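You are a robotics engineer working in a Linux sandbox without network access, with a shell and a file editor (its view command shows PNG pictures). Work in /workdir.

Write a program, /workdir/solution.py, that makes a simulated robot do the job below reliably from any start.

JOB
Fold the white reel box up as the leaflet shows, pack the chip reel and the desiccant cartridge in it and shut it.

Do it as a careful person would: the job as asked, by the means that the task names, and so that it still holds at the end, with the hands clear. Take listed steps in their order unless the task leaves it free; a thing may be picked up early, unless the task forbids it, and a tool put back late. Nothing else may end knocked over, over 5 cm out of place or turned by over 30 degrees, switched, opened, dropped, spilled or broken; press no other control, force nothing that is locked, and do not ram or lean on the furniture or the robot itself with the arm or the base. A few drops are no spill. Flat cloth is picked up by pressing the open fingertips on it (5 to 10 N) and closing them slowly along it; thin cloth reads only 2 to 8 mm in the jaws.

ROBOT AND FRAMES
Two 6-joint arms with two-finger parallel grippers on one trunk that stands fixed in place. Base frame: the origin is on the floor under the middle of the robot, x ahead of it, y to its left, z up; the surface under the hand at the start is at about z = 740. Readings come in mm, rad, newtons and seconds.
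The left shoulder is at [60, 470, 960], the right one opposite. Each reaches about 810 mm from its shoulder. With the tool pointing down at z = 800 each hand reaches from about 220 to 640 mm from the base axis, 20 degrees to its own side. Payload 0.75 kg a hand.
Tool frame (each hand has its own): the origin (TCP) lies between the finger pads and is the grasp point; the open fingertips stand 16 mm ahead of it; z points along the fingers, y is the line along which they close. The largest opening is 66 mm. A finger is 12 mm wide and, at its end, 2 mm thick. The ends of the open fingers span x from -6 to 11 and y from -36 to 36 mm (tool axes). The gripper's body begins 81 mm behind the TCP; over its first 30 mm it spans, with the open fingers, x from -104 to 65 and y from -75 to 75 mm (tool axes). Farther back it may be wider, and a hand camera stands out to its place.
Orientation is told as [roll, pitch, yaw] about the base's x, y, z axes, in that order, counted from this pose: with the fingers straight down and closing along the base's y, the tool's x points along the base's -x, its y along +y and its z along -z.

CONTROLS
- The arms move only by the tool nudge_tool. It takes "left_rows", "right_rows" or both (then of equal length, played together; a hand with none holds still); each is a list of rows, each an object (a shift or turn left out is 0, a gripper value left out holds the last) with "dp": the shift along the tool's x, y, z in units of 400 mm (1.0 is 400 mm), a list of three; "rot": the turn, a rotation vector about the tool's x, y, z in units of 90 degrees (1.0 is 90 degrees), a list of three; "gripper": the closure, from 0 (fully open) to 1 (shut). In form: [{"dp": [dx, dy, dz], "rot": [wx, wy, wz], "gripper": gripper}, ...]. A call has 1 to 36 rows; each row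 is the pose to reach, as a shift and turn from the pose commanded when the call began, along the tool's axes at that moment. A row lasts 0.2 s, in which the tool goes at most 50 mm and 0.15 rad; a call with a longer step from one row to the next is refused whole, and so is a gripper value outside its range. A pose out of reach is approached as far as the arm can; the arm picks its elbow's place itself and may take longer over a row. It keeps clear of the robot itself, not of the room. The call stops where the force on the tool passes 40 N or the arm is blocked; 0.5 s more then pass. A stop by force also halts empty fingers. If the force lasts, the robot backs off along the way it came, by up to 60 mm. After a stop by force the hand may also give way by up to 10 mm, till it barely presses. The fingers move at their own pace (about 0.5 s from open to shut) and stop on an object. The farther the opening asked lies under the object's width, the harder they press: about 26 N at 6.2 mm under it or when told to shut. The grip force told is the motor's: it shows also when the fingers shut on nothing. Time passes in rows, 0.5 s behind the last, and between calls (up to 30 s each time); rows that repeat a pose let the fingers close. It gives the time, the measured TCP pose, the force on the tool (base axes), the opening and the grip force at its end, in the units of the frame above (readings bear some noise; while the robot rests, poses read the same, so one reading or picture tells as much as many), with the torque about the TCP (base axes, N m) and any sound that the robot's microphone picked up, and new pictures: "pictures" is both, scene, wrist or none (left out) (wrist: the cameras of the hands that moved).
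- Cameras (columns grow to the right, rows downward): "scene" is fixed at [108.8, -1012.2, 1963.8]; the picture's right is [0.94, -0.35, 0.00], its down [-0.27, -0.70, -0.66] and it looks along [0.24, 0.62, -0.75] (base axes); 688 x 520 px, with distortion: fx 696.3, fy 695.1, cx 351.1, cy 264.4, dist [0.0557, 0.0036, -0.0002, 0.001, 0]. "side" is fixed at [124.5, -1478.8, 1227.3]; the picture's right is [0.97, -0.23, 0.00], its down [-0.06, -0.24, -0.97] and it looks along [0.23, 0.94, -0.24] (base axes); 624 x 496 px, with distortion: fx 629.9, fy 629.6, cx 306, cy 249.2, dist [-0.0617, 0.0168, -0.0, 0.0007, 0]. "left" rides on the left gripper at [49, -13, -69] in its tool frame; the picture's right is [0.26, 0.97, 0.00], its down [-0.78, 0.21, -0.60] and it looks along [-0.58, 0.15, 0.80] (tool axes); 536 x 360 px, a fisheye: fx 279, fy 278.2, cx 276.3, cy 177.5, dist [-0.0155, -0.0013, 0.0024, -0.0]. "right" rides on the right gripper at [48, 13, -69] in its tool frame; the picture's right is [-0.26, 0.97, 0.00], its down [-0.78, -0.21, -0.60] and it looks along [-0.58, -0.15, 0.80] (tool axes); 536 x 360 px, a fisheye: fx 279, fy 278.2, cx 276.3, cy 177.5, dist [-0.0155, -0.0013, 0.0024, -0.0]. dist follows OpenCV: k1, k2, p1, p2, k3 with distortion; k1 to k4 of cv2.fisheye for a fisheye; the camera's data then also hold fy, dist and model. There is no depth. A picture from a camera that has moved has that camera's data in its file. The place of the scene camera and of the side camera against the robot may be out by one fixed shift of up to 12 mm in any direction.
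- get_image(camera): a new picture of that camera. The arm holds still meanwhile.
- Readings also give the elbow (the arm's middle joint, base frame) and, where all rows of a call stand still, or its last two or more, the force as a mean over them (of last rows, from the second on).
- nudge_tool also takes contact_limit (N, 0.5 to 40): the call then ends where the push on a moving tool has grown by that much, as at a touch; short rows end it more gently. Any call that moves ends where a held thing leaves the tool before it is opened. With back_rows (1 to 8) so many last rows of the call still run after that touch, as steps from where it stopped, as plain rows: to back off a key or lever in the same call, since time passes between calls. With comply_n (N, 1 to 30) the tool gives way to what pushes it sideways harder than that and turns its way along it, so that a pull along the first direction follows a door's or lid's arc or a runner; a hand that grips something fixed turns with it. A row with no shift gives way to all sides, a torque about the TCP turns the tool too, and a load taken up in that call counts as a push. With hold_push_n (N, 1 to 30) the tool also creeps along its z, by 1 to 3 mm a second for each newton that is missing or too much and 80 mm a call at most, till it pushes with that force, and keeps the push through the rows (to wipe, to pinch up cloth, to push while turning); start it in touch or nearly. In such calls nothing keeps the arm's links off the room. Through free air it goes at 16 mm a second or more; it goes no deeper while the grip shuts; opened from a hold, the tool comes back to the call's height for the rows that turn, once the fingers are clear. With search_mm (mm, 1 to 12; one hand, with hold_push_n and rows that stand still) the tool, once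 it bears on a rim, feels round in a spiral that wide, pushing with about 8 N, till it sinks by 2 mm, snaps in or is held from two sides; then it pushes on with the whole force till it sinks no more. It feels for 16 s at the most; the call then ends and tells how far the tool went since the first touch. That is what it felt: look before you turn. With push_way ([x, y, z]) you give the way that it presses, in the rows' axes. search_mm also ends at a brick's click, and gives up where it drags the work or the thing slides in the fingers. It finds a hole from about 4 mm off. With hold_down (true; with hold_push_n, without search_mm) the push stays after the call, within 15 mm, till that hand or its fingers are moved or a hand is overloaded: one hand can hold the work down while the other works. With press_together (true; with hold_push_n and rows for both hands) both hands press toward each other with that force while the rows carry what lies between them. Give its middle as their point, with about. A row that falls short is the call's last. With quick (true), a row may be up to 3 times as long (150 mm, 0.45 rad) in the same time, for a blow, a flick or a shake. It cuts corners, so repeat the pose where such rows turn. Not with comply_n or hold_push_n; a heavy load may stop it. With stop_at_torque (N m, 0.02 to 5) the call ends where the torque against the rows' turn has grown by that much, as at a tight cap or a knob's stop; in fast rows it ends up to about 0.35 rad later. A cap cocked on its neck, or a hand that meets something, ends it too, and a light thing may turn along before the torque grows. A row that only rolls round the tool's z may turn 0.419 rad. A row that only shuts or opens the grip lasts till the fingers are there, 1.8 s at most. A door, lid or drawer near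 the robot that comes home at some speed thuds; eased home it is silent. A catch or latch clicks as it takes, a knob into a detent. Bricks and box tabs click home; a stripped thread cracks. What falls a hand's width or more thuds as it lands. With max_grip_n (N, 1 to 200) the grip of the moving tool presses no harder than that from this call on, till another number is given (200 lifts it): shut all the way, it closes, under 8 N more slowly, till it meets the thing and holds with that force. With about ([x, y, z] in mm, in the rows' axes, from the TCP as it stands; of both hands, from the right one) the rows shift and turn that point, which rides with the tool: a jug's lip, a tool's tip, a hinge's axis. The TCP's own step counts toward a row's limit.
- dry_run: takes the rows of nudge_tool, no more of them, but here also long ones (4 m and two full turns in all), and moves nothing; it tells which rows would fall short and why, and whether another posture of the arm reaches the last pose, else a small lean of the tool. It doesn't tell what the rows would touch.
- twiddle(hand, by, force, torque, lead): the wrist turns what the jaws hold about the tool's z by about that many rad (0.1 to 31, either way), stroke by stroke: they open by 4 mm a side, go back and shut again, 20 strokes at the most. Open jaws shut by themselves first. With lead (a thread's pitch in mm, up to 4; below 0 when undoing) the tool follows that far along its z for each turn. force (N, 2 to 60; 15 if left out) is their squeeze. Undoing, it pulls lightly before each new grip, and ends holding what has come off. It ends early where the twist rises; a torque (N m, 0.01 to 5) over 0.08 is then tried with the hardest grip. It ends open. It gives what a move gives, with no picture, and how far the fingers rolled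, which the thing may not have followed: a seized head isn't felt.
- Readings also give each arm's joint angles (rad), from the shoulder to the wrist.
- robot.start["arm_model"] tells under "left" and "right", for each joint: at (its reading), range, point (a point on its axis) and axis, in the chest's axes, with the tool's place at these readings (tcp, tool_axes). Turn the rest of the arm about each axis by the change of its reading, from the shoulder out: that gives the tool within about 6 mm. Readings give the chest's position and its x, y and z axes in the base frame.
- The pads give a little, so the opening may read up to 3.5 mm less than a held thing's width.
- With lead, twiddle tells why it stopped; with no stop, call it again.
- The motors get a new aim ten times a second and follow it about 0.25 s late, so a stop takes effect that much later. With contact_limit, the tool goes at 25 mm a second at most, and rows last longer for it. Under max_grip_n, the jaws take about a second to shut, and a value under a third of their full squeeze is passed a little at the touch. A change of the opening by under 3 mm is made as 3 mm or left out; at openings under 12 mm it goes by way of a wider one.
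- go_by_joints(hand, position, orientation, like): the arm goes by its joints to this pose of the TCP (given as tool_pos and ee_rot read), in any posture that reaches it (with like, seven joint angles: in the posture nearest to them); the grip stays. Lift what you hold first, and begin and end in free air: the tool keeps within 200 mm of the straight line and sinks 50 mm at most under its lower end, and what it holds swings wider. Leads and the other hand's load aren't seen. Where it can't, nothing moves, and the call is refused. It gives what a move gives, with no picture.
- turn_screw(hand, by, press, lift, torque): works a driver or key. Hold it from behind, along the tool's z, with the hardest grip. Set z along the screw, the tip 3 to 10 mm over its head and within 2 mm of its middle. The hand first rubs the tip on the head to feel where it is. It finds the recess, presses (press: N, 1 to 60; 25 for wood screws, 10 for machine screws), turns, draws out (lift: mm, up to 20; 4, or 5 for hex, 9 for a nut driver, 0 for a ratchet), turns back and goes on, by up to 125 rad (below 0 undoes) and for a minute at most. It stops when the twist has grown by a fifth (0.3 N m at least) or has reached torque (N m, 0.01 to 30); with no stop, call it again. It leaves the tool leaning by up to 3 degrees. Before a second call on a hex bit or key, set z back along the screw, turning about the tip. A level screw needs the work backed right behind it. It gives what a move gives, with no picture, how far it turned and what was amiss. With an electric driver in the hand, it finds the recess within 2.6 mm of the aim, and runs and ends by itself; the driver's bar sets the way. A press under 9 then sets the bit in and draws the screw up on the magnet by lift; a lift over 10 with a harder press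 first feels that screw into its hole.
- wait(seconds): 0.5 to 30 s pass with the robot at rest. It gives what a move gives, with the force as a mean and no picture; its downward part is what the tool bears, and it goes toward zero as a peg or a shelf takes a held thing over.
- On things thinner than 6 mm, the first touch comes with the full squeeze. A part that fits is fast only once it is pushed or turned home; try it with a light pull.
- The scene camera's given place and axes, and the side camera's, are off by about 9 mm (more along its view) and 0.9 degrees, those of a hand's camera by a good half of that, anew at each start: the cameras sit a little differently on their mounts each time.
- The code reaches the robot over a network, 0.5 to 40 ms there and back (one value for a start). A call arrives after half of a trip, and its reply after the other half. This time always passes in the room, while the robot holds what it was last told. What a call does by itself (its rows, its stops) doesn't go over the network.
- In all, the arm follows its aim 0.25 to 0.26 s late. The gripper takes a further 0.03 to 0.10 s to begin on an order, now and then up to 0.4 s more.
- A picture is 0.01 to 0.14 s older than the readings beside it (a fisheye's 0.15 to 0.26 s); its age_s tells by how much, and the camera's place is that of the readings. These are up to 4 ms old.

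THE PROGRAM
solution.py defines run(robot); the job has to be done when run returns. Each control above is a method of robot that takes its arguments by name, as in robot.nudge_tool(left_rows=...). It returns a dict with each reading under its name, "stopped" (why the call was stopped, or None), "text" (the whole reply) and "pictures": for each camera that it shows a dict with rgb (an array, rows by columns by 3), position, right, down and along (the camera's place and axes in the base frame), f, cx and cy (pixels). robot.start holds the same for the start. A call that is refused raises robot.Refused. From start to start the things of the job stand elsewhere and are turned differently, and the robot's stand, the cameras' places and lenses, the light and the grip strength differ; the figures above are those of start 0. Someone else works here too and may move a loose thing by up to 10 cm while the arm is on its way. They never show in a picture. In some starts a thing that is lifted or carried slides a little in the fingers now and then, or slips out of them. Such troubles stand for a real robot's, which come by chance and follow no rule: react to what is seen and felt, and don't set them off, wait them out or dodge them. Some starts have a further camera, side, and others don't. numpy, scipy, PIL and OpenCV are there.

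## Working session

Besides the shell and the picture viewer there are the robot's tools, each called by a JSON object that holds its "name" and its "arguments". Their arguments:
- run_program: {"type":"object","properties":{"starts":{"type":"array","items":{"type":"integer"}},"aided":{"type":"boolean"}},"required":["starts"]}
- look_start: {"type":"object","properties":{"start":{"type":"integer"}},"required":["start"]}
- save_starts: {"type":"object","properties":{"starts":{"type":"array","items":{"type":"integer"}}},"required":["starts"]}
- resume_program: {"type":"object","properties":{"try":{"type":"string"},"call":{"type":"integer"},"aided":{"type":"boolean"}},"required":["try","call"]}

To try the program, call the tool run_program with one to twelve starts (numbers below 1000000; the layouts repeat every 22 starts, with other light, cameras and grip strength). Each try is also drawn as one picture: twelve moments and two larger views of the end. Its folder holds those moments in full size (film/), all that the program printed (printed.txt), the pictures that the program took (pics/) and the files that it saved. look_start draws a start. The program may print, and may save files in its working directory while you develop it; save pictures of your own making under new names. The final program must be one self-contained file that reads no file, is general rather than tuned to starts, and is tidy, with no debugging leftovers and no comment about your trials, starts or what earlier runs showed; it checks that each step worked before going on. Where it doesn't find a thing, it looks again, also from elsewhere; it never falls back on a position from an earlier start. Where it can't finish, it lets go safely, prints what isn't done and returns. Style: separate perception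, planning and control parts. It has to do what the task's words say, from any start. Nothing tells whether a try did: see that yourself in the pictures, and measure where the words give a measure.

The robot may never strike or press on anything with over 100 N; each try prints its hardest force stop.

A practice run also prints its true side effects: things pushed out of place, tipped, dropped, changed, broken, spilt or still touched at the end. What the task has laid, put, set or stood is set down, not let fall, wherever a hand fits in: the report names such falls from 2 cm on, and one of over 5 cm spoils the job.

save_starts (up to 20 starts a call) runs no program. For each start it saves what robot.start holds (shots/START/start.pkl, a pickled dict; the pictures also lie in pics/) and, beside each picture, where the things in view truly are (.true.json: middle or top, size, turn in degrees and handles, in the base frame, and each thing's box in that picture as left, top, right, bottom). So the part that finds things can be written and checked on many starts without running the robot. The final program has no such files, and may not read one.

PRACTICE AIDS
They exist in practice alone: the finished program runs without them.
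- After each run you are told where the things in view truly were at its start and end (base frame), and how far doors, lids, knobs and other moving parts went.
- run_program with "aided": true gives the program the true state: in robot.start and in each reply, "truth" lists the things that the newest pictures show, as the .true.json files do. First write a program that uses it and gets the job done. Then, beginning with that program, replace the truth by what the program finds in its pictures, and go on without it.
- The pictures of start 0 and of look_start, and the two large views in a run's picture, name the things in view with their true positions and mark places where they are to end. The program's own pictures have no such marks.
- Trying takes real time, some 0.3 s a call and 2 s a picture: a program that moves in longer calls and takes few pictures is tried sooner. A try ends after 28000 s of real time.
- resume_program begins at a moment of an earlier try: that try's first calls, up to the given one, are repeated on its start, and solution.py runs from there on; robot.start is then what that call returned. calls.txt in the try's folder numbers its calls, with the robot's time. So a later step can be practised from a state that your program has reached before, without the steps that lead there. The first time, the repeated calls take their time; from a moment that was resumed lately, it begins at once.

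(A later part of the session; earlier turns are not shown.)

```bash
cd /workdir && cat src/e_plan2.py
```

```text
# ======================================================================================================
# Planning: the paths of the folds. A path is a list of stages, each a list of aims; it starts in free air.
# ======================================================================================================

NO_FORCE = np.zeros(3)


@dataclass
class Crease:
    """A place on the crease of a panel whose parent lies on the table."""
    hinge: np.ndarray
    out: np.ndarray
    length: float

    @classmethod
    def of(cls, box, name, along):
        _, point, out, outline = PANELS[name]
        point = vec(*point) + along * vec(*out)[::-1] ** 2
        return cls(box.at(*point, CARD / 2), box.way(*out), ((outline - point) @ out).max())

    def at(self, radius, degrees, behind=0.):
        """A point in the plane of the panel when it is folded so far, or some way behind that plane."""
        return self.hinge + self.radial(degrees) * radius - self.normal(degrees) * behind

    def radial(self, degrees):
        c, s = polar(1, degrees)
        return self.out * c + EZ * s

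    def normal(self, degrees):
        return self.radial(degrees + 90)

    def angle(self, point, behind=0.):
        """How far the panel is folded when a point lies some way behind it."""
        x, z = (point - self.hinge) @ self.out, (point - self.hinge)[2]
        return np.degrees(np.arctan2(z, x) % (2 * np.pi) + np.arcsin(min(behind / np.hypot(x, z), 1)))

    def hand(self, finger, lean, swing):
        """A pad facing the panel's edge, leaning under it and swung along it; also the finger's lower corner."""
        R = turn(np.cross(EZ, self.out), lean) @ turn(self.out, swing) @ hand_axes(-EZ, finger * self.out)
        corner = -1 if R[2, 0] > 0 else 1
        toe = np.degrees(np.arcsin(corner * R[:, 0] @ self.out)) + 5
        return turn(EZ, toe * np.sign(np.cross(self.out, corner * R[:, 0])[2])) @ R, fingertip(finger, corner=corner)


def crease_moment(degrees, rest=0.):
    """About what it takes to hold a long crease at an angle, in N mm."""
    return np.interp(degrees, (18, 60, 125, 165), (140, 200, 310, 520)) * np.clip((degrees - rest) / (18 + rest / 2), 0, 1)


def roll_path(box, name, along, finger, swing, lean=12., top=34., push=6.5):
    """Lift the blank by the edge of a side, so that it bends at the crease of the opposite, pinned one."""
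    crease = Crease.of(box, name, along)
    axis = Crease(crease.hinge - 2 * SIDE_U * crease.out, crease.out, 2 * SIDE_U + crease.length)
    edge = Aim(crease.at(crease.length, 0) - CARD / 2 * EZ, *crease.hand(finger, lean, swing), force=-push * crease.out, pace=4)
    beside = edge.shifted(5 * crease.out, force=NO_FORCE)

    def lifted(degrees, pace):
        force = axis.normal(degrees) * min(1, .4 + degrees / 30) - axis.radial(degrees) * (push + min(degrees / 10, 2))
        return edge.but(point=axis.at(axis.length - degrees / 14, degrees, CARD / 2), force=force, pace=pace)

    hover = beside.shifted(30 * EZ, pace=30)
    return [[hover], [beside.shifted(6 * EZ, pace=30), beside.but(force=-3 * EZ)], [edge],
            [lifted(1, 1.5), lifted(3, 3), *(lifted(a, 8) for a in np.linspace(8, top, 5))],
            [*(lifted(a, 14).but(force=-3 * crease.out) for a in np.linspace(top, 2, 5)[1:]), beside.shifted(8 * (crease.out + EZ), pace=8), hover]]


def wall_grip(box, name, along, finger, swing):
    crease = Crease.of(box, name, along)
    R = turn(crease.out, swing) @ hand_axes(-EZ, finger * crease.out)
    return Aim(crease.at(crease.length - 15, 90) - 3.2 * crease.out * (name == 'front'), R, vec(TIP_X, 0, 2), 40, pace=20)


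def tilt_path(box, name, along, finger, swing, pinned, top, share):
    """Take an upright wall and tip the box about the crease of a pinned panel; the hand turns by a share of that."""
    crease, (axis, centre) = Crease.of(box, name, along), box.hinges[pinned]
    grip = wall_grip(box, name, along, finger, swing)
    knee = crease.hinge if share == 1 else box.at(0, (WALL_V + LID_V) / 2, CARD / 2)

    def tipped(degrees):
        held = turn(axis, -degrees * share)
        return grip.but(point=centre + turn(axis, -degrees) @ (knee - centre) + held @ (grip.point - knee),
                        R=held @ grip.R, gap=0, pace=16)

    up = [tipped(a) for a in np.linspace(0, top, 5)]
    return [[grip.shifted(50 * EZ, gap=OPEN)], [grip, up[0].but(hold=3)], up[1:],
            [*up[-2::-1], grip.but(hold=2), grip.shifted(50 * EZ, gap=OPEN)]]


def fold_path(box, name, along, finger, swing, final, lean=12.):
    """Put a pad under the raised edge of a panel, and push the panel up and over."""
    crease, rest = Crease.of(box, name, along), max(box.angles[name], 7.)
    (R, tip), slope, radius = crease.hand(finger, lean, swing), 85.5 - lean, crease.length - 11

    def pushed(degrees):
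        moment = crease_moment(degrees, rest) * (1 if 'side' in name else .7)
        if degrees >= slope:
            return Aim(crease.at(radius, degrees, 2), R, tip, force=crease.normal(degrees) * moment / radius, pace=7)
        edge, down = crease.at(crease.length, degrees, CARD / 2), -crease.radial(slope)
        point = edge + down * min(np.interp(degrees, (10, 45), (9, 12)), (edge[2] - TABLE - 1) / -down[2])
        preload = 4 * np.cos(np.radians(degrees)) * crease.radial(degrees)
        return Aim(point, R, tip, force=crease.normal(degrees) * moment / crease.length - preload, pace=6)

    first = pushed(rest).but(pace=4)
    beside = first.shifted(10 * crease.out, force=NO_FORCE)
    hover = beside.shifted(EZ * (crease.at(crease.length, rest)[2] + 25 - beside.point[2]), pace=30)
    marks = [rest, *(a for a in (95, 120, 137) if rest + 10 < a < final - 6), final]
    strokes = [[pushed(a) for a in np.linspace(low, high, 2 + int((high - low) / 14))[1:]] for low, high in zip(marks, marks[1:])]
    back = [pushed(a).but(force=NO_FORCE, pace=14) for a in np.linspace(final, np.clip(final - 80, 65, 75), 5)[1:]]
    return [[hover], [beside.shifted(6 * EZ, pace=30), beside, first], *strokes, [*back, back[-1].shifted(50 * EZ, pace=25)]]


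def ear_path(box, name, heading, lean, finger, final):
    """Take an ear loosely between the fingers and twist it in. Twisting ahead of it, and sliding toward its crease,
    holds the side out, so that the ear's lower edge stays off the card."""
    side, (_, v), (_, out), outline = PANELS[name]
    along, u = box.R @ attitude(heading, lean)[:, 2], np.sign(outline[0][0]) * (SIDE_U + 46)

    def forked(degrees, lead, wall=86., gap=5 + lean / 4.5, pace=9):
        radius = np.interp(degrees, (45, 100, 135), (38, 29, 36))
        normal = box.folded({side: wall, name: degrees + lead}).frames[name][0][:, 2]
        point = box.folded({side: wall, name: degrees}).at(u, v + out * radius, CARD / 2, name)
        return Aim(point, hand_axes(along, finger * normal), vec(TIP_X, 0, 2), gap, pace=pace)

    rest = min(box.angles[name], 80)
    astride = forked(rest, 0, box.angles[side], 30, 20)
    arc = [forked(a, np.interp(a, (35, 80), (22, 6))) for a in np.linspace(rest + 3, final, 10)]
    back = [forked(a, 0, 89, pace=14) for a in np.linspace(final, 80, 4)[1:]]
    return [[astride.shifted(40 * EZ)], [astride, forked(rest, 0).but(hold=2), *arc[:6]], arc[6:],
            [*back, back[-1].but(gap=30, hold=1), back[-1].shifted(40 * EZ, gap=30, pace=20)]]


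def front_shape(box, wall, bend):
    """The front with its wall at an angle and its two upper creases bent by so much on average."""
    inner = np.interp(bend, (0, 15, 55, 90), (0, 12, 42, 88))
    return box.folded({'front': wall, 'top': 2 * bend - inner, 'inner': inner})


def curl_path(box, finger, swing, lean=12.):
    """Put a pad under the raised edge of the front, and raise it till the wall stands and its top bends."""
    out, edge = box.way(0, -1), box.at(0, -221, 0, 'inner')
    R, tip = Crease.of(box, 'front', 0).hand(finger, lean, swing)
    first = Aim(edge - min(edge[2] - TABLE - 3, 10) * EZ, R, tip, pace=5)
    beside = first.shifted(10 * out)

    def raised(wall, bend, under, force):
        return Aim(front_shape(box, wall, bend).at(0, -221, 1, 'inner') - under * EZ, R, tip, force=-force * out, pace=6)

    def curled(wall, bend, force):
        shape = front_shape(box, wall, bend)
        return Aim(shape.at(0, -207, 0, 'inner'), R, tip, force=force * shape.frames['inner'][0][:, 2], pace=7)

    curl = [first.but(force=-3 * out), raised(20, 4, 10, 3), raised(33, 7, 11, 3), raised(46, 8, 12, 2.5),
            curled(66, 9, 2), curled(88, 10, 2.4), curled(91, 25, 4), curled(91, 45, 5)]
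    back = [aim.but(force=NO_FORCE, pace=15) for aim in curl[-2:2:-1]]
    return [[beside.shifted(35 * EZ, pace=30)], [beside.but(pace=15), *curl], [*back, back[-1].shifted(60 * EZ, pace=25)]]


def tuck_path(box, finger, swing, lean=25.):
    """Push the inner wall over the ears, pinch the double wall low down so that the tabs scrape over the floor,
    then stroke the inner wall down with one finger till they drop into their slots."""
    inward, across = box.way(0, 1), box.way(1, 0)

    def pushed(wall, top, inner, radius, force, degrees=lean, pinch=True):
        shape = box.folded({'front': wall, 'top': top, 'inner': inner})
        point, normal = shape.at(0, -169.2 - radius, -1, 'inner'), shape.frames['inner'][0][:, 2]
        gap = (box.local(point)[1] + WALL_V + 4) / np.cos(np.radians(degrees)) - force * (normal @ -inward) / 4 if pinch else 40
        R = turn(across, degrees) @ turn(inward, swing) @ hand_axes(-EZ, finger * inward)
        return Aim(point, R, fingertip(finger, gap), gap, force * (normal[2] * EZ if pinch else normal), 6)

    rest = [box.angles[name] for name in ('front', 'top', 'inner')]
    beside = pushed(rest[0] - 12, *rest[1:], 26, 0, pinch=False).but(pace=20)
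    over = [pushed(*shape, pinch=False) for shape in ((*rest, 26, 1), (72, 42, 6, 26, 2.5), (86, 55, 10, 26, 5), (88, 82, 16, 26, 7))]
    pinch = [pushed(*shape) for shape in ((88, 86, 28, 27, 8), (88, 88, 42, 28, 9), (88, 90, 54, 30, 9, 20), (88, 90, 62, 32, 9, 14))]
    R = turn(inward, swing) @ hand_axes(-EZ, finger * inward)

    def astride(gap, height, **more):
        return Aim(box.at(0, -WALL_V - CARD / 2 + max(gap, 9.5) / 2, height), R, fingertip(), gap, pace=6, **more)

    def stroked(gap, height, out, down, hold):
        return Aim(box.at(0, -INNER_FACE, height), R, fingertip(finger, gap), gap, -out * inward - down * EZ, 6, hold)

    return [[beside.shifted(40 * EZ, pace=30)], [beside, *over, *pinch, astride(34, 24), astride(34, 7, hold=2), astride(22, 7, hold=2)],
            [astride(22, 7), astride(0, 7, hold=4)],
            [stroked(9, 10, 7, 0, 1), stroked(15, 10, 7, 0, 4), stroked(15, 8, 7, 4, 2), stroked(15, 6, 8, 7, 2), astride(30, 9, hold=3)],
            [astride(30, 22), astride(0, 22, hold=4), astride(30, 22, hold=3)], [astride(30, 90).but(pace=20)]]


def raise_path(box, along, finger, swing):
    """Lift the lid by its flap, which leaves a gap under it; from there push it up with shut jaws till the back wall stands."""
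    def hand(lean):
        closing = box.way(0, *polar(1, -lean))
        return turn(closing, swing) @ hand_axes(np.cross(closing, box.way(1, 0)), finger * closing)

    def held(back, gap=0, pull=2, hold=0):
        flap = box.angles['flap'] - back / 3
        shape = box.folded({'back': back, 'lid': back / 12, 'flap': flap})
        return Aim(shape.at(along, FLAP_V + 30, CARD / 2, 'flap'), hand(90 - flap - back), vec(TIP_X, 0, 2), gap,
                   pull * shape.frames['back'][0][:, 1], 20, hold)

    def lifted(back, lid, force=1., pace=14):
        shape, lean = box.folded({'back': back, 'lid': lid}), np.interp(back + lid, (5, 20, 124), (48, 60, 62))
        point = shape.at(along, FLAP_V, 0, 'lid') - box.way(0, *polar(28, max(back + lid, 111 - lean)))
        point[2] = max(point[2], TABLE + 3)
        return Aim(point, hand(lean), gap=0, force=force * shape.frames['lid'][0][:, 2], pace=pace)

    astride, let_go, under = held(0, 30, 0), held(8, 34, 0, 2), lifted(4, 0, 0, 8)
    arc = [lifted(*step) for step in ((8, 1), (16, 3), (30, 6), (48, 9), (68, 11), (88, 13), (90, 24))]
    down = [lifted(*step, 0, 20) for step in ((80, 16), (55, 10), (28, 6))]
    return [[astride.shifted(-45 * astride.R[:, 2])], [astride, held(0, 0, 0, 3), held(8), held(22), held(35), held(48, hold=10)],
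            [held(35), held(22), held(8, 0, 0), let_go, let_go.shifted(-45 * let_go.R[:, 2])],
            [under.shifted(box.way(0, 60, 50), pace=20), under.shifted(box.way(0, 35, 3), pace=20), under, *arc],
            [*down, down[-1].shifted(box.way(0, 70, 45), pace=25)]]


def shut_path(box, finger, swing):
    """Push the lid over close to its hinge, till it is ajar and the other finger stands behind the back wall."""
    def pushed(back, lid, radius, force):
        shape = box.folded({'back': back, 'lid': lid})
        closing = box.way(0, *polar(1, np.interp(back + lid, (50, 110, 120, 162), (105, 116, 124, 154))))
        R = turn(closing, swing) @ hand_axes(np.cross(box.way(1, 0), closing), finger * closing)
        return Aim(shape.at(0, LID_V + radius, -1, 'lid'), R, fingertip(finger), force=force * shape.frames['lid'][0][:, 2], pace=9)

    back, lid = box.angles['back'], box.angles['lid']
    behind = pushed(back, lid, 165, 0).shifted(box.way(0, 70, 20), pace=25)
    arc = [pushed(*step) for step in ((back, lid, 165, 0), (65, lid + 2, 130, 1), (88, lid + 6, 80, 2), (90, 34, 56, 2.5),
                                      (90, 48, 56, 2.5), (90, 60, 57, 2.5), (90, 72, 61, 2))]
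    down = arc[-1].shifted(box.way(0, -2, -13), force=box.way(0, -1, -6), pace=3, hold=1)
    return [[behind], arc, [down], [arc[-1].free().shifted(box.way(0, 15, 50))]]


def flap_path(box, lean):
    """Keep the box from sliding while the lid comes over; push the flap in and draw it down behind the front wall; press the lid home."""
    def at(v, z, lean=lean, push=0, down=0, pace=20, hold=0):
        return Aim(box.at(0, v, z), box.R @ attitude(90, lean), fingertip(corner=-1), 50, box.way(0, push, -down), pace, hold)

    def pushed(flap):
        point = box.local(box.folded({'back': back, 'lid': lid, 'flap': flap}).at(0, FLAP_V + 31, 0, 'flap'))
        return at(*point[1:], push=(flap - rest) / 7, pace=3)

    (back, lid), rest = (box.angles['back'], box.angles['lid']) if box.angles['lid'] > 60 else (90, 72), box.angles['flap']
    first, home = pushed(rest), at(-75, WALL + 2).but(tip=fingertip(corner=1), force=-6 * EZ, pace=5, hold=2)
    return [[at(-140, 60, 42)], [at(-123, 36, 42), at(-WALL_V - 3, 36, 42, pace=4, hold=1)], [at(-155, 38, 42), at(-165, 95).but(gap=OPEN, hold=2)],
            [first.shifted(box.way(0, -14, 2), pace=15), first, *map(pushed, np.linspace(rest, 100, 5)[1:])],
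            [at(-96, 57, push=6.5, down=2, pace=3, hold=1)],
            [at(-104, 58, push=2, down=2, pace=2), at(-125, 63, pace=8), at(-165, 95).but(gap=OPEN, hold=2)],
            [at(-150, 125), home.free().shifted(65 * EZ), home.shifted(35 * EZ, force=-2 * EZ, pace=15), home], [home.free().shifted(50 * EZ, pace=10)]]


def carry_path(box, name, along, finger, swing, site):
    """Take an upright wall and slide the box to another site."""
    grips = [wall_grip(box.placed(*between), name, along, finger, swing) for between in np.linspace(box.site, site, 7)]
    return [[grips[0].shifted(50 * EZ, gap=OPEN)], [grips[0], grips[0].but(gap=0, hold=3)],
            [*(grip.shifted(2 * EZ, gap=0, pace=16) for grip in grips), grips[-1].but(gap=0, hold=1)],
            [grips[-1].but(hold=2), grips[-1].shifted(50 * EZ, gap=OPEN)]]


def pressing_tip(R, gap):
    """The point of the hand that presses on the table, and the opening: both fingertips if they are level, else the lower one."""
    level = abs(R[..., 2, 1]) < .05
    tip = fingertip() + np.where(level[..., None], -np.sign(R[..., 2, :1]) * TIP_HALF_WIDTH * EX, -np.sign(R[..., 2, 1:2]) * (OPEN + 3) / 2 * EY)
    return tip, np.where(level, gap, OPEN)


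def press_aim(point, R, force, gap):
    """A single fingertip presses more lightly."""
    tip, gap = pressing_tip(R, gap)
    return Aim(point, R, tip, float(gap), force * (min(1, 7 / -force[2]) if tip[1] else 1), 4)


def pin_path(box, spot, R, force, gap):
    press = press_aim(box.at(*spot, CARD), R, box.way(*force), gap)
    return [[press.free().shifted(35 * EZ)], [press.free().shifted(6 * EZ), press.but(force=-5 * EZ, hold=1)], [press]]


def drag_path(track, R):
    """Slide a fingertip lightly over the table."""
    ahead = np.gradient(track, axis=0)
    return [press_aim(point, R, 2 * way / max(np.linalg.norm(way), 4) - 3 * EZ, 0) for point, way in zip(track, ahead)]


def take_reel_path(site, slant, finger):
    """Grip the standing reel by its rim, some degrees from the top, and lift it out of its holder."""
    normal = about_z(site[2]) @ EY
    outward = turn(normal, slant) @ EZ
    grip = Aim(vec(*site[:2], REEL_HEIGHT) + (REEL_RADIUS - BITE) * outward, hand_axes(-outward, finger * normal), pace=15)
    return [[grip.shifted(75 * outward, pace=30)], [grip, grip.but(gap=0, hold=4)],
            [grip.shifted(12 * EZ, gap=0, pace=6), grip.shifted(75 * EZ, gap=0)]]


def lay_reel_path(box, heading, finger):
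    """From over a corner, stand the reel's far edge on the floor, and let its near edge down on the lower finger."""
    ahead = box.way(*polar(1, heading))

    def hand(lean):
        along = np.sin(np.radians(lean)) * ahead - np.cos(np.radians(lean)) * EZ
        return hand_axes(along, -finger * (EZ + ahead))

    def lowered(foot, slope, lean, gap, depth=BITE, pace=10):
        run, rise = polar(2 * REEL_RADIUS, slope)
        return Aim(box.at(0, 2, CARD + rise) + (foot - run) * ahead, hand(lean), fingertip(finger, gap) - depth * EZ, gap, pace=pace)

    standing = lowered(76, 40, 50, REEL_WIDTH).but(gap=0)
    arc = [lowered(*step) for step in ((77, 37, 50, 26), (79, 33, 48, 34), (81, 29, 45, 44), (83, 25, 41, 55), (86, 21, 36, OPEN), (89, 14, 30, OPEN))]
    last = lowered(89, 6, 24, OPEN, 0, 3).shifted(-5 * ahead, hold=1)
    return [[standing.shifted(95 * EZ - 12 * ahead, pace=30)], [standing.shifted(25 * EZ - 4 * ahead, pace=15), standing.but(pace=5, hold=1)],
            arc, [last], [last.shifted(30 * EZ, pace=10), last.shifted(90 * EZ, pace=30)]]


def nudge_reel_path(box, heading, finger, off, goal):
    """From a corner of the box, push the lying reel from so far off the middle (toward that corner) to a goal."""
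    out = box.way(*polar(1, heading))
    R = hand_axes(.25 * out - EZ, finger * np.cross(EZ, out))
    start, end = (Aim(box.at(0, 0, CARD + 9) + (REEL_RADIUS + 10 + extra) * out, R, gap=0, pace=4) for extra in (min(off + 5, 16), goal))
    return [[start.shifted(70 * EZ, pace=30)], [start.but(pace=12), end.but(force=-1.5 * out, hold=2)],
            [end.shifted(4 * out), end.shifted(70 * EZ, pace=20)]]


def cartridge_grip(centre, R, finger, lean):
    """The jaws across the width of the desiccant cartridge."""
    return Aim(centre - 2 * EZ, turn(R[:, 1], lean) @ hand_axes(-EZ, finger * R[:, 1]), fingertip() - 2 * EZ, pace=15)


def take_cartridge_path(site, finger, lean):
    grip = cartridge_grip(vec(*site[:2], TABLE + CARTRIDGE[2]), about_z(site[2]), finger, lean)
    return [[grip.shifted(70 * EZ, pace=30)], [grip, grip.but(gap=0, hold=4)], [grip.shifted(10 * EZ, gap=0, pace=6), grip.shifted(70 * EZ, gap=0)]]


def put_cartridge_path(place, R, finger, lean):
    grip = cartridge_grip(place + CARTRIDGE[2] * EZ, R, finger, lean).but(gap=0)
    return [[grip.shifted(90 * EZ, pace=30)], [grip.shifted(12 * EZ), grip.but(force=-2 * EZ, pace=4, hold=1)],
            [grip.but(gap=OPEN, hold=3), grip.shifted(90 * EZ, gap=OPEN, pace=20, hold=1)]]


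def lay_cartridge_path(box, heading, finger, lean):
    return put_cartridge_path(box.at(0, 0, CARD + REEL_WIDTH), box.R @ turn(EZ, heading), finger, lean)
```

```bash
cd /workdir && for s in 4 21; do python3 dev/lg.py "085_start$s" | cut -c1-200 | grep -A12 'tilt flap'| head -8; done; for s in 1 2 12; do python3 dev/lg.py "085_start$s" | cut -c1-200 | sed 's/stopped in row/row/g; s/the force on the too.*//' ; done; for s in 3 8 17; do python3 dev/lg.py "084_start$s" | grep raise; done
```

```text
#536 tilt flap {0.64 r a0f1s0} => 9/8
#554 fold flap 124 0 {0.68 l a0f1s0l14} => 61/61
#572 raise_lid  {0.35 l a-40f1s0} => back=4/1? lid=22/25
#594 raise_lid  l95:0.63 l96:X {0.35 l a-40f1s0} => back=3/0? lid=22/25 OFF lid 22/26
#616 raise_lid  {0.35 l a-40f1s0} => back=3/0? lid=22/26 OFF lid 22/27 =>  l101:X
#638 raise_lid  l103:X l104:X {0.35 l a-40f1s0} => back=3/0? lid=22/26 =>  l106:X
#670 raise_lid  l108:X {0.35 l a-40f1s0} => back=4/0? lid=22/26 OFF lid 22/27
END #702 cpu73 side+=90/
#477 tilt flap r78:X {0.44 r a0f-1s15} => 8/8
#495 fold flap 124 0 {0.22 l a0f1s0l14} => 64/62
#513 raise_lid  {0.35 l a-40f1s0} => back=4/0? lid=23/26
#535 raise_lid  {0.35 l a-40f1s0} => back=4/0? lid=22/26 OFF lid 22/26 =>  l89:X
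#557 raise_lid  l91:X l92:X {0.35 l a-40f1s0} => back=3/0? lid=22/25 =>  l94:X
#589 raise_lid  l96:X l97:X {0.35 l a-40f1s0} => back=4/0? lid=22/25 OFF lid 22/26
#621 raise_lid  {0.35 l a-40f1s0} => back=4/0? lid=21/25 OFF lid 21/26
END #643 cpu76 side+=88/
===== 085_start1
gauge [-1.  -3.  -0.6]
bearings E(-3,-1,0)  edge [212.   0.] r13:0.57
   reel [ 387 -432   29] [391, -429, 835] 30
   cartridge [569 277  55] [569, 283, 748] -124
   leaflet [ 749 -178   13]
#56 take cartridge fit(0,-1,1 q0.77)
#61 lay left cartridge => 
#65 drag  to 393 -123 4 =>  E(-3,-1,0)
#77 drag  to 390 -63 -11 => 
#89 drag  to 392 -10 -26
#65 roll side+ {0.72 l a85f1s-12} => 7/7?
#122 fold side+ 148 18 {0.99 r a-85f-1s0l14} => 95/94 OFF fE+ -15/-40
#144 tilt side- {0.66 r a0f-1s15} => 8/8? =>  {1.00 r a-60f1s0}
#162 carry  to 410 -10 -26
#162 fold side- 148 18 {0.48 l a85f1s-12l14} => 84/82? OFF fE- -15/-1 =>  {1.00 l a0f1s0}
#192 carry  to 410 -10 -12
#192 ear bE+ 140 {0.55 l h315l20f-1} <h> <h> => 83/82?
#227 ear bE- 140 {1.00 l h0l0f-1} <h> <h> <h> => 81/80
#256 ear fE+ 140 {1.00 r h0l0f1} <h> => 84/84
#283 ear fE- 140 {0.65 r h0l0f1} <h> => 83/83
#306 tilt front {0.40 l a20f-1s30} => 11/9 top=-1/0 inner=-1/0
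#324 curl  {0.23 r f-1s0} => front=51/48 top=21~5/23 inner=18~6/21
#346 fold side+ 97 {0.67 r a-85f1s0l14}
#362 fold side- 97 {0.77 l a85f1s0l14} =>  r61:X
#378 tuck  {0.74 r f1s12} <h> <STOP row 10 (left hand): the force on the to> !!row 10 (left hand): 
#422 fold side- 97 {0.69 l a85f1s0l14} =>  OFF top 24/31 OFF inner 19/72 r69:X
#438 tuck  r71:X r72:X {0.74 r f1s12} <STOP row 22 (right hand): the force on the t> !!row 22 (right hand): 
#472 fold side- 97 {0.74 l a-40f-1s0l14} <out of reach> !!a pose was out of reach
END #488 cpu42 side+=91/
===== 085_start2
gauge [-2.   2.  -0.2]
bearings  edge [264.   0.]
   reel [ 404 -289.     0] [405, -290, 835] 1
   cartridge [553 494  69] [554, 492, 748] -111
   leaflet [744 160   7]
#58 take cartridge fit(1,-1,-0 q0.73)
#63 lay left cartridge =>  l18:X r19:X
#67 drag  to 428 40 9
#67 roll side+ {0.46 r a-40f-1s0} => 7/7
#125 fold side+ 148 18 {0.61 l a0f-1s-24l14} => 87/87
#149 tilt side- {0.96 l a70f1s0} => 8/9 =>  {0.94 l a60f1s-20}
#167 carry  to 428 15 9
#167 fold side- 148 18 {0.51 r a-85f-1s12l14} => 88/87?
#198 ear bE+ 140 {1.00 l h0l10f-1} <h> <h> => 83/82
#224 ear bE- 140 l44:0.66 l45:0.62 {0.95 l h225l10f-1} <h> => 83/82
#247 ear fE+ 140 {0.85 r h45l20f1} <h> => 83/84?
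#270 ear fE- 140 {0.82 r h315l10f1} => 79/79 =>  l53:0.61 {1.00 l a0f1s0}
#290 carry  to 410 40 -5
#290 tilt front {0.39 l a60f-1s15} => 12/9 top=-1/0 inner=-1/0 =>  {1.00 l a60f1s0}
#317 carry  to 500 15 9
#317 curl  {0.30 r f-1s12} => front=51/48 top=39~6/28 inner=28~5/12 OFF top 39/29 OFF inner 28/12
#348 fold side+ 97 {0.28 l a85f-1s-24l8}
#364 fold side- 97 {0.60 r a40f-1s-12l14}
#380 tuck  {0.32 r f1s-12} <STOP row 19 (right hand): the force on the t> !!row 19 (right hand): 
#404 fold side+ 97 {0.29 l a85f-1s-24l8}
#420 fold side- 97 {0.53 r a-40f-1s0l14}
#436 tuck  {0.58 r f1s-12} <STOP row 15 (right hand): the force on the t> !!row 15 (right hand): 
#465 fold side+ 97 {0.32 l a85f-1s-24l8}
#481 fold side- 97 r82:0.66 {0.32 r a-85f-1s0l14}
#498 tuck  {0.62 r f1s-12} <STOP row 22 (right hand): the force on the t> !!row 22 (right hand): 
#522 carry  to 410 -10 -5
#522 fold side+ 97 {0.52 r a-85f1s12l14} =>  OFF top 39/23 OFF inner 28/8 {1.00 l a0f1s0}
#547 carry  to 410 40 -5 =>  OFF top 39/23 OFF inner 28/8 r94:X
#547 tuck  r96:X r97:X {0.73 r f1s12} <STOP row 20 (right hand): the force on the t> !!row 20 (right hand): 
#590 fold side+ 97 {0.67 l a40f-1s-24l8}
#606 fold side- 97 {0.83 r a-40f1s0l14}
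#622 tuck  {0.58 r f1s0} <click> <click> => front=88/89 top=81/80 inner=98/98 =>  {0.89 r a-60f1s0}
#644 carry  to 405 -105 -4
#644 tilt wing+ r109:0.69 {0.54 r a-20f-1s0} => 10/9
#675 fold wing+ 149 12 {0.53 l a280f-1s-12l8} => 85/87
#695 fold wing+ 151 12 {0.65 l a280f-1s0l14} => 96/95
#715 tilt wing- {0.64 r a-20f-1s0} => 9/9
#733 fold wing- 149 12 {0.31 l a280f1s0l14} => 91/91 =>  {0.74 r a0f1s0}
#754 carry  to 351 -80 -11 =>  r127:X
#754 tilt flap {0.44 r a0f-1s15} => 8/8 =>  {1.00 r a0f1s0}
#791 carry  to 369 -105 -4
#791 fold flap 124 0 {0.51 l a0f1s0l14} => 63/61
#818 raise_lid  {0.28 l a-40f1s0} => back=33/35? lid=11/8
#840 take reel fit(-1,-0,-0 q0.39)
#845 lay right reel =>  => in box [-9 11] [-11.  12.  12.] fit(-9,13,-0 q0.57)
#855 nudge_reel 135 15 4 {1.00 r h135f1} =>  => in box [-1  4] [-3.  5. 12.] fit(-1,4,-0 q0.58) =>  {1.00 r a-60f1s-20}
#866 carry  to 400 -10 0
#875 take cartridge fit(0,-0,0 q0.75)
#880 lay left cartridge =>  => in box [-1  4] [-2.  5. 30.] fit(-1,5,89 q0.70)
#888 close_lid  {0.50 r l26} => 93/94?
END #915 cpu84 side+=94/
===== 085_start12
gauge [ 6. -1.  0.]
bearings  edge [220.  -1.]
   reel [ 545.  -320   20] [539, -321, 835] 21
   cartridge [497 320  24. ] [492, 321, 748] -155
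   leaflet [746  48  11] [742, 50, 873] -78
#58 take cartridge fit(1,-1,0 q0.79)
#63 lay left cartridge => 
#67 drag  to 428 40 9
#67 roll side+ {0.35 r a-40f-1s0} => 4/4?
#99 roll side+ {0.33 r a-40f-1s0 E(-1,-3,1)} => 8/8?
#119 fold side+ 148 18 {0.87 l a85f-1s-24l14} => 90/89?
#143 tilt side- {0.81 l a70f1s0} => 7/7?
#161 fold side- 148 18 {0.21 r a-85f1s0l14} => 88/87?
#183 ear bE+ 140 {1.00 l h0l0f-1} <h> => 82/82
#206 ear bE- 140 {0.75 l h180l10f-1} <h> => 81/80
#229 ear fE+ 140 {0.44 r h45l20f1} <h> => 84/84?
#252 ear fE- 140 {0.99 r h90l10f1} => 82/81 =>  {0.97 l a0f-1s0}
#276 carry  to 392 40 -12
#276 tilt front {0.48 l a20f-1s15} => 11/9 top=-1/0 inner=-1/-0 =>  {0.91 l a0f1s0}
#303 carry  to 392 -35 -5
#303 curl  {0.39 r f1s-12} => front=52/48 top=39~6/29 inner=28~5/11 OFF top 39/30 OFF inner 28/11
#334 fold side+ 97 r58:0.62 r59:0.69 {0.79 r a-40f1s12l14}
#350 fold side- 97 {0.85 l a-40f1s12l14} =>  OFF top 40/30 OFF inner 28/11 r62:X
#366 tuck  r64:X r65:X {0.74 r f1s12} <STOP row 19 (right hand): the force on the t> !!row 19 (right hand): 
#400 fold side- 97 {0.70 r a40f1s0l14} =>  OFF front 43/50 OFF inner 21/5 r70:X
#416 tuck  r72:X r73:X {0.74 r f1s12} <h> <click> <click> => front=89/89 top=81/79 inner=98/99
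#451 tilt wing+ r75:0.67 r76:0.66 {0.70 r a-20f-1s-15} => 10/10 =>  {1.00 r a0f1s0}
#469 carry  to 405 -130 -4
#469 fold wing+ 149 12 {0.60 l a280f-1s-24l8} => 90/90
#499 tilt wing- {0.63 r a-20f-1s0} => 10/9
#517 fold wing- 149 12 {0.31 l a280f1s0l14} => 90/91
#538 tilt flap {0.39 r a0f-1s15} => 8/8
#556 fold flap 124 0 {0.73 l a0f1s0l14} => 64/64
#574 raise_lid  {0.35 l a-40f1s0} => back=36/36? lid=8/8
#596 take reel fit(-2,-3,0 q0.35)
#601 lay right reel =>  => in box [-5  2] [-6.  4. 12.] fit(-5,3,-0 q0.45) =>  {1.00 r a0f1s0}
#611 carry  to 400 -10 -0
#620 take cartridge fit(-2,2,0 q0.78)
#625 lay left cartridge =>  => in box [-2.  -1] [-1. -1. 30.] fit(-2,-1,-89 q0.80)
#633 close_lid  {0.80 r l26} => 94/94? OFF inner 105/99
END #660 cpu63 side+=91/
#464 raise_lid  {0.35 l a-40f1s0} => back=32/32? lid=16/15 s117:X
#528 raise_lid  l126:0.62 l127:0.69 {0.35 l a-40f1s0} => back=37/35? lid=7/8 l128:0.63
#422 raise_lid  l103:0.66 l104:0.67 {0.35 l a-40f1s0} => back=36/36? lid=8/8
```

```bash
cd /workdir && cat src/e_plan.py | sed -n 1,214p; grep -n "PLATFORM\|^TABLE" src/a_geom.py
```

```text
# ======================================================================================================
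# Planning: paths of a hand and the room around it
# ======================================================================================================

@dataclass(frozen=True)
class Aim:
    """Where a point of the hand (tip, in tool axes) is to be, how the hand stands, and how hard it pushes."""
    point: np.ndarray
    R: np.ndarray
    tip: np.ndarray = field(default_factory=fingertip)
    gap: float = OPEN
    force: np.ndarray = field(default_factory=lambda: np.zeros(3))
    pace: float = 30.
    hold: int = 0

    @property
    def tcp(self):
        return self.point - self.R @ self.tip

    def but(self, **changes):
        return replace(self, **{'hold': 0, **changes})

    def shifted(self, shift, **changes):
        return self.but(point=self.point + shift, **changes)

    def by(self, tip):
        """The same pose, told by another point of the hand."""
        return self.but(point=self.tcp + self.R @ tip, tip=tip)

    def free(self):
        return self.but(force=np.zeros(3), pace=30.)


def rows_between(start, aims, turn_pace=.11):
    """One aim for each row on the way through the given aims."""
    rows = []
    for end in aims:
        spin = rotvec(start.R.T @ end.R)
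        count = int(np.ceil(max(1, np.linalg.norm(end.point - start.point) / end.pace, np.linalg.norm(spin) / turn_pace,
                                np.linalg.norm(end.force - start.force) / 4) - 1e-6))
        for share in np.arange(1, count + 1) / count:
            mix = {key: getattr(start, key) * (1 - share) + getattr(end, key) * share for key in ('point', 'tip', 'force')}
            rows.append(Aim(R=start.R @ rot(spin * share), gap=end.gap, **mix))
        rows += rows[-1:] * end.hold
        start = end
    return rows


def attitude(heading, lean, roll=0.):
    """Fingers leaning from straight down toward a heading; at no roll the jaws close level, the camera underneath."""
    return turn(EZ, heading) @ turn(EY, -lean) @ HAND_DOWN @ turn(EZ, roll)


@dataclass
class Block:
    centre: np.ndarray
    R: np.ndarray
    half: np.ndarray

    def distance(self, points):
        beyond = abs((points - self.centre) @ self.R) - self.half
        return np.linalg.norm(np.maximum(beyond, 0), axis=-1) + np.minimum(beyond.max(-1), 0)

    def points(self):
        return self.centre + (np.array(list(product((-1, -.5, 0, .5, 1), (-1, -.5, 0, .5, 1), (0,)))) * self.half) @ self.R.T


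def panel_blocks(box):
    blocks = []
    for name in NAMES:
        low, high = np.min(PANELS[name][3], 0), np.max(PANELS[name][3], 0)
        blocks.append(Block(box.at(*(low + high) / 2, CARD / 2, name), box.frames[name][0], vec(*(high - low) / 2, CARD / 2)))
    return blocks


def raised_blocks(box, but=()):
    """The panels that stand up from the table, leaving out some and all that they carry."""
    return [block for name, block in zip(NAMES, panel_blocks(box))
            if block.centre[2] > TABLE + 6 and not set(_lineage(name)) & set(but)]


def tipped_blocks(box, pinned, degrees):
    """The panels that rise when the box is tipped about the crease of a pinned one, all along their way."""
    axis, centre = box.hinges[pinned]
    rising = [block for block, stays in zip(panel_blocks(box), CARRIES[:, HINGES.index(pinned)]) if not stays]
    return [Block(centre + R @ (block.centre - centre), R @ block.R, block.half)
            for R in (turn(axis, -angle) for angle in np.linspace(8, degrees, 4)) for block in rising]


def lid_blocks(box, *shapes):
    """The lid and its flaps with the back wall and the lid at some pairs of angles."""
    return [block for back, lid in shapes for name, block in zip(NAMES, panel_blocks(box.folded({'back': back, 'lid': lid})))
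            if 'lid' in _lineage(name)]


PLATFORM = Block(vec(-135, 0, 808), np.eye(3), vec(300, 900, 27))
KEEP_OUT = Block(PLATFORM.centre, PLATFORM.R, PLATFORM.half + 16)
MAST = Block(vec(-60, 0, 1200), np.eye(3), vec(60, 60, 400))

# Balls that cover a hand, in tool axes: x, y, z, radius. Those of the fingers count y from the pad.
FINGER_BALLS = np.array([(3.5, 2, 11, 5), (3, 5, 1, 8), (2, 9, -12, 12), (0, 13, -30, 17), (-3, 17, -52, 24), (-3, 18, -74, 26)], float)
BODY_BALLS = np.array([(0, -56, -96, 26), (0, 56, -96, 26), (0, -22, -102, 28), (0, 22, -102, 28), (49, 0, -76, 25),
                       (-80, 0, -112, 37), (-48, 0, -126, 28), (0, 0, -135, 40), (0, 0, -170, 36), (0, 0, -200, 36)], float)
FINGERS = 2 * len(FINGER_BALLS)
LOAD_BALLS = {None: np.zeros((0, 4)), 'cartridge': np.array([(TIP_X + x, 0, 10, 24) for x in (-14, 14)]),
              'reel': np.array([(TIP_X + x, 0, TIP_Z + REEL_RADIUS - BITE + z, 30) for x, z in (polar(64, a) for a in range(0, 360, 40))])}


def arm_balls(kinematics, q, gap, load=None):
    """Centres and radii of balls that cover an arm, fingers first, for each set of joints."""
    posture = Posture(kinematics.hand, q + kinematics.offsets)
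    balls = np.vstack([FINGER_BALLS, FINGER_BALLS * vec(1, -1, 1, 1), BODY_BALLS, LOAD_BALLS[load]])
    spread = np.outer(np.sign(balls[:, 1]) * (np.arange(len(balls)) < FINGERS), EY)
    hand = (balls[:, :3] + spread * np.asarray(gap)[..., None, None] / 2) @ np.swapaxes(posture.R, -1, -2)
    links = np.concatenate([np.linspace(posture.wrist, posture.elbow, 8, axis=-2)[..., 1:, :],
                            np.linspace(posture.elbow, posture.shoulder, 6, axis=-2)[..., 1:-1, :]], -2)
    centres = np.concatenate([hand + posture.p[..., None, :], links], -2) @ kinematics.tilt.T + kinematics.shift
    return centres, np.r_[balls[:, 3], np.full(links.shape[-2], 38.)]


def stacked(aims):
    return np.array([aim.tcp for aim in aims]), np.array([aim.R for aim in aims]), np.array([aim.gap for aim in aims])


class Room:
    """What one arm has to keep clear of: blocks, the work, and balls that cover the other arm."""

    def __init__(self, kinematics, blocks, work):
        self.hand, self.kinematics, self.other_arm, self.load = kinematics.hand, kinematics, None, None
        self.blocks, self.work = [KEEP_OUT, MAST, *blocks], work

    def beside(self, other_arm, load=None):
        room = copy.copy(self)
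        room.other_arm, room.load = other_arm, load
        return room

    def swept(self, p, R, gap):
        """Balls that cover the arm at all of these poses."""
        centres, radii = arm_balls(self.kinematics, self.kinematics.joints(p, R)[0], gap)
        return centres.reshape(-1, 3), np.tile(radii, len(p))

    def clearance(self, q, gap, touching=False):
        """The least distance to anything; touching fingers may meet the table and come close to the work."""
        centres, radii = arm_balls(self.kinematics, q, gap, self.load)
        fingers = touching * (np.arange(len(radii)) < FINGERS)
        near = np.min([centres[..., 2] - TABLE - CARD + 99 * fingers] + [block.distance(centres) + 10 * fingers for block in self.work]
                      + [block.distance(centres) for block in self.blocks], 0)
        if self.other_arm:
            others, other_radii = self.other_arm
            squares = (centres ** 2).sum(-1)[..., None] + (others ** 2).sum(-1) - 2 * centres @ others.T
            near = np.minimum(near, (np.sqrt(abs(squares)) - other_radii).min(-1))
        return (near - radii).min(-1)

    def ease_of(self, p, R, gap):
        """How comfortably the arm follows paths (along the last axis): over 0 where it can, 1 with room to spare."""
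        q, margin = self.kinematics.joints(p, R)
        ease = np.minimum((margin - .04) / .25, (q[..., 4] - .4) / .35).min(-1)
        ease = np.where(abs(np.diff(q, axis=-2)).max((-1, -2), initial=0) > 1.5, -1, ease)
        fair = ease > -.3
        clearance = self.clearance(q[fair], np.broadcast_to(gap, margin.shape)[fair], touching=True)
        ease[fair] = np.minimum(ease[fair], (clearance.min(-1) - 4) / 28)
        return np.minimum(ease, 1)

    def ease(self, aims):
        return self.ease_of(*(part[None] for part in stacked(aims)))[0]

    def _passes(self, postures, gap, spare):
        """Whether the way keeps its distance; near its ends it need keep no more than they do."""
        steps = np.linalg.norm(np.diff(Posture(self.hand, postures).p, axis=0), axis=1)
        gone, clearance = np.r_[0, np.cumsum(steps)], self.clearance(postures, gap)
        by_ends = np.minimum(clearance[0] + .25 * gone, clearance[-1] + .25 * (gone[-1] - gone)) - 3
        return (clearance >= np.minimum(spare, by_ends)).all()

    def _steps(self, corners):
        postures = [corners[0]]
        for a, b in zip(corners, corners[1:]):
            fine = Posture(self.hand, np.linspace(a, b, 7))
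            length = max(np.linalg.norm(np.diff(fine.p, axis=0), axis=1).max() / 38,
                         np.linalg.norm(rotvec(np.swapaxes(fine.R[1:], 1, 2) @ fine.R[:-1]), axis=1).max() / .125)
            postures += list(np.linspace(a, b, int(np.ceil(6 * length)) + 1)[1:])
        return np.array(postures)

    def _raised(self, q, height):
        """A posture with the hand higher, drawn in as far as the arm needs."""
        p, R = self.kinematics.pose(q)
        inward = unit((SHOULDER[self.hand] - p) * vec(1, 1, 0))
        for share in (0, .3, .6, 1):
            raised, margin = self.kinematics.joints(p + height * (EZ + share * inward), R)
            if margin > 0 and abs(raised - q).max() < 1.5:
                return raised
        return q

    def _corners(self, start, goal):
        yield [start, goal]
        for height in (40, 80, 130, 190, 260):
            yield [start, self._raised((start + goal) / 2, height), goal]
            yield [start, self._raised(start, height), self._raised(goal, height), goal]
        rng = np.random.default_rng(0)
        for _ in range(150):
            a, b = self._raised(start, rng.uniform(30, 220)), self._raised(goal, rng.uniform(30, 220))
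            middle = (a + b) / 2 + rng.normal(size=6) * vec(.35, .35, .3, .3, .3, .7)
            if joint_margin(middle) > 0:
                yield [start, a, middle, b, goal]

    def way(self, start, goal, gap, spare=25.):
        """Joint angles, row by row, on a clear way between two postures."""
        for room in (spare, spare / 2):
            for corners in self._corners(start, goal):
                postures = self._steps(corners)
                if self._passes(postures, gap, room):
                    return list(postures[1:])
        raise Unreachable(f'no clear way for the {self.hand} hand')


21:TABLE = 740.
```

```bash
cd /workdir && for s in 1 2 12 18; do echo == $s; grep -B1 "passed its limit" runs/085_start$s/texts.txt | cut -c1-150 | head -9; done; grep -A12 '^#38[0-9]' runs/085_start2/texts.txt | grep '^#' | cut -c1-120;  grep  '^#39[0-9]' runs/085_start2/texts.txt | cut -c1-120; ls runs/085_start2 runs/085_start2/film; cat dev/ov.py
```

```text
== 1
stops so far: 1, the hardest at 40 N
stopped in row 10 (left hand): the force on the tool passed its limit at 40 N (the r
--
stops so far: 2, the hardest at 40 N
stopped in row 22 (right hand): the force on the tool passed its limit at 40 N (the readings ar
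== 2
stops so far: 1, the hardest at 41 N
stopped in row 19 (right hand): the force on the tool passed its limit at 41 N (the readings are fro
--
stops so far: 2, the hardest at 41 N
stopped in row 15 (right hand): the force on the tool passed its limit at 40 N (the readin
--
stops so far: 3, the hardest at 41 N
stopped in row 22 (right hand): the force on the tool passed its limit at 40 N (the reading
--
== 12
stops so far: 1, the hardest at 42 N
stopped in row 19 (right hand): the force on the tool passed its limit at 42 N (the
== 18
#380 nudge_tool {'left_rows': 24}
#381 nudge_tool {'left_rows': 27}
#382 nudge_tool {'right_rows': 16}
#383 wait {'seconds': 0.5}
#384 get_image {'camera': 'right'}
#385 nudge_tool {'left_rows': 4}
#386 nudge_tool {'left_rows': 3}
#387 wait {'seconds': 0.5}
#388 get_image {'camera': 'right'}
#389 nudge_tool {'right_rows': 2}
#390 nudge_tool {'right_rows': 36}
#391 nudge_tool {'left_rows': 10}
#392 nudge_tool {'right_rows': 10}
#393 nudge_tool {'left_rows': 27}
#394 go_by_joints {'hand': 'left', 'position': 3, 'orientation': 3, 'like': 7}
#395 nudge_tool {'right_rows': 11}
#396 go_by_joints {'hand': 'right', 'position': 3, 'orientation': 3, 'like': 7}
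#397 nudge_tool {'right_rows': 18}
#398 wait {'seconds': 0.5}
#399 get_image {'camera': 'right'}
runs/085_start2:
calls.txt
film
film.png
log.txt
marks.pkl
pics
printed.txt
rec.pkl
solution.py
texts.txt

runs/085_start2/film:
00_0s.png
01_60s.png
02_118s.png
03_213s.png
04_341s.png
05_546s.png
06_801s.png
07_991s.png
08_1227s.png
09_1596s.png
10_1978s.png
11_2324s.png
# usage: ov.py "RUN:i,j RUN:k" [scale] [cols] : shots with the estimate after each
exec(open('/workdir/dev/lib.py').read())
ims=[]
for part in sys.argv[1].split():
  run,I=part.split(':'); run=run.replace('_','_start'); I=[int(i) for i in I.split(',')]; S=load_rec(run,I)
  for i in I:
    s=S[i]; x,P,f=s['est'].fit(s['shot']); im=overlay(s['est'],s['shot'],(float(sys.argv[2]) if len(sys.argv)>2 else 1)*(.69 if s['q'] is None else 1),x)
    cv2.putText(im,'%s:%d %.2f n%d'%(run[9:],i,f.share(),f.count()),(5,16),0,.5,(0,255,255),2); ims.append(im)
sheet(ims,int(sys.argv[3]) if len(sys.argv)>3 else 3)
```

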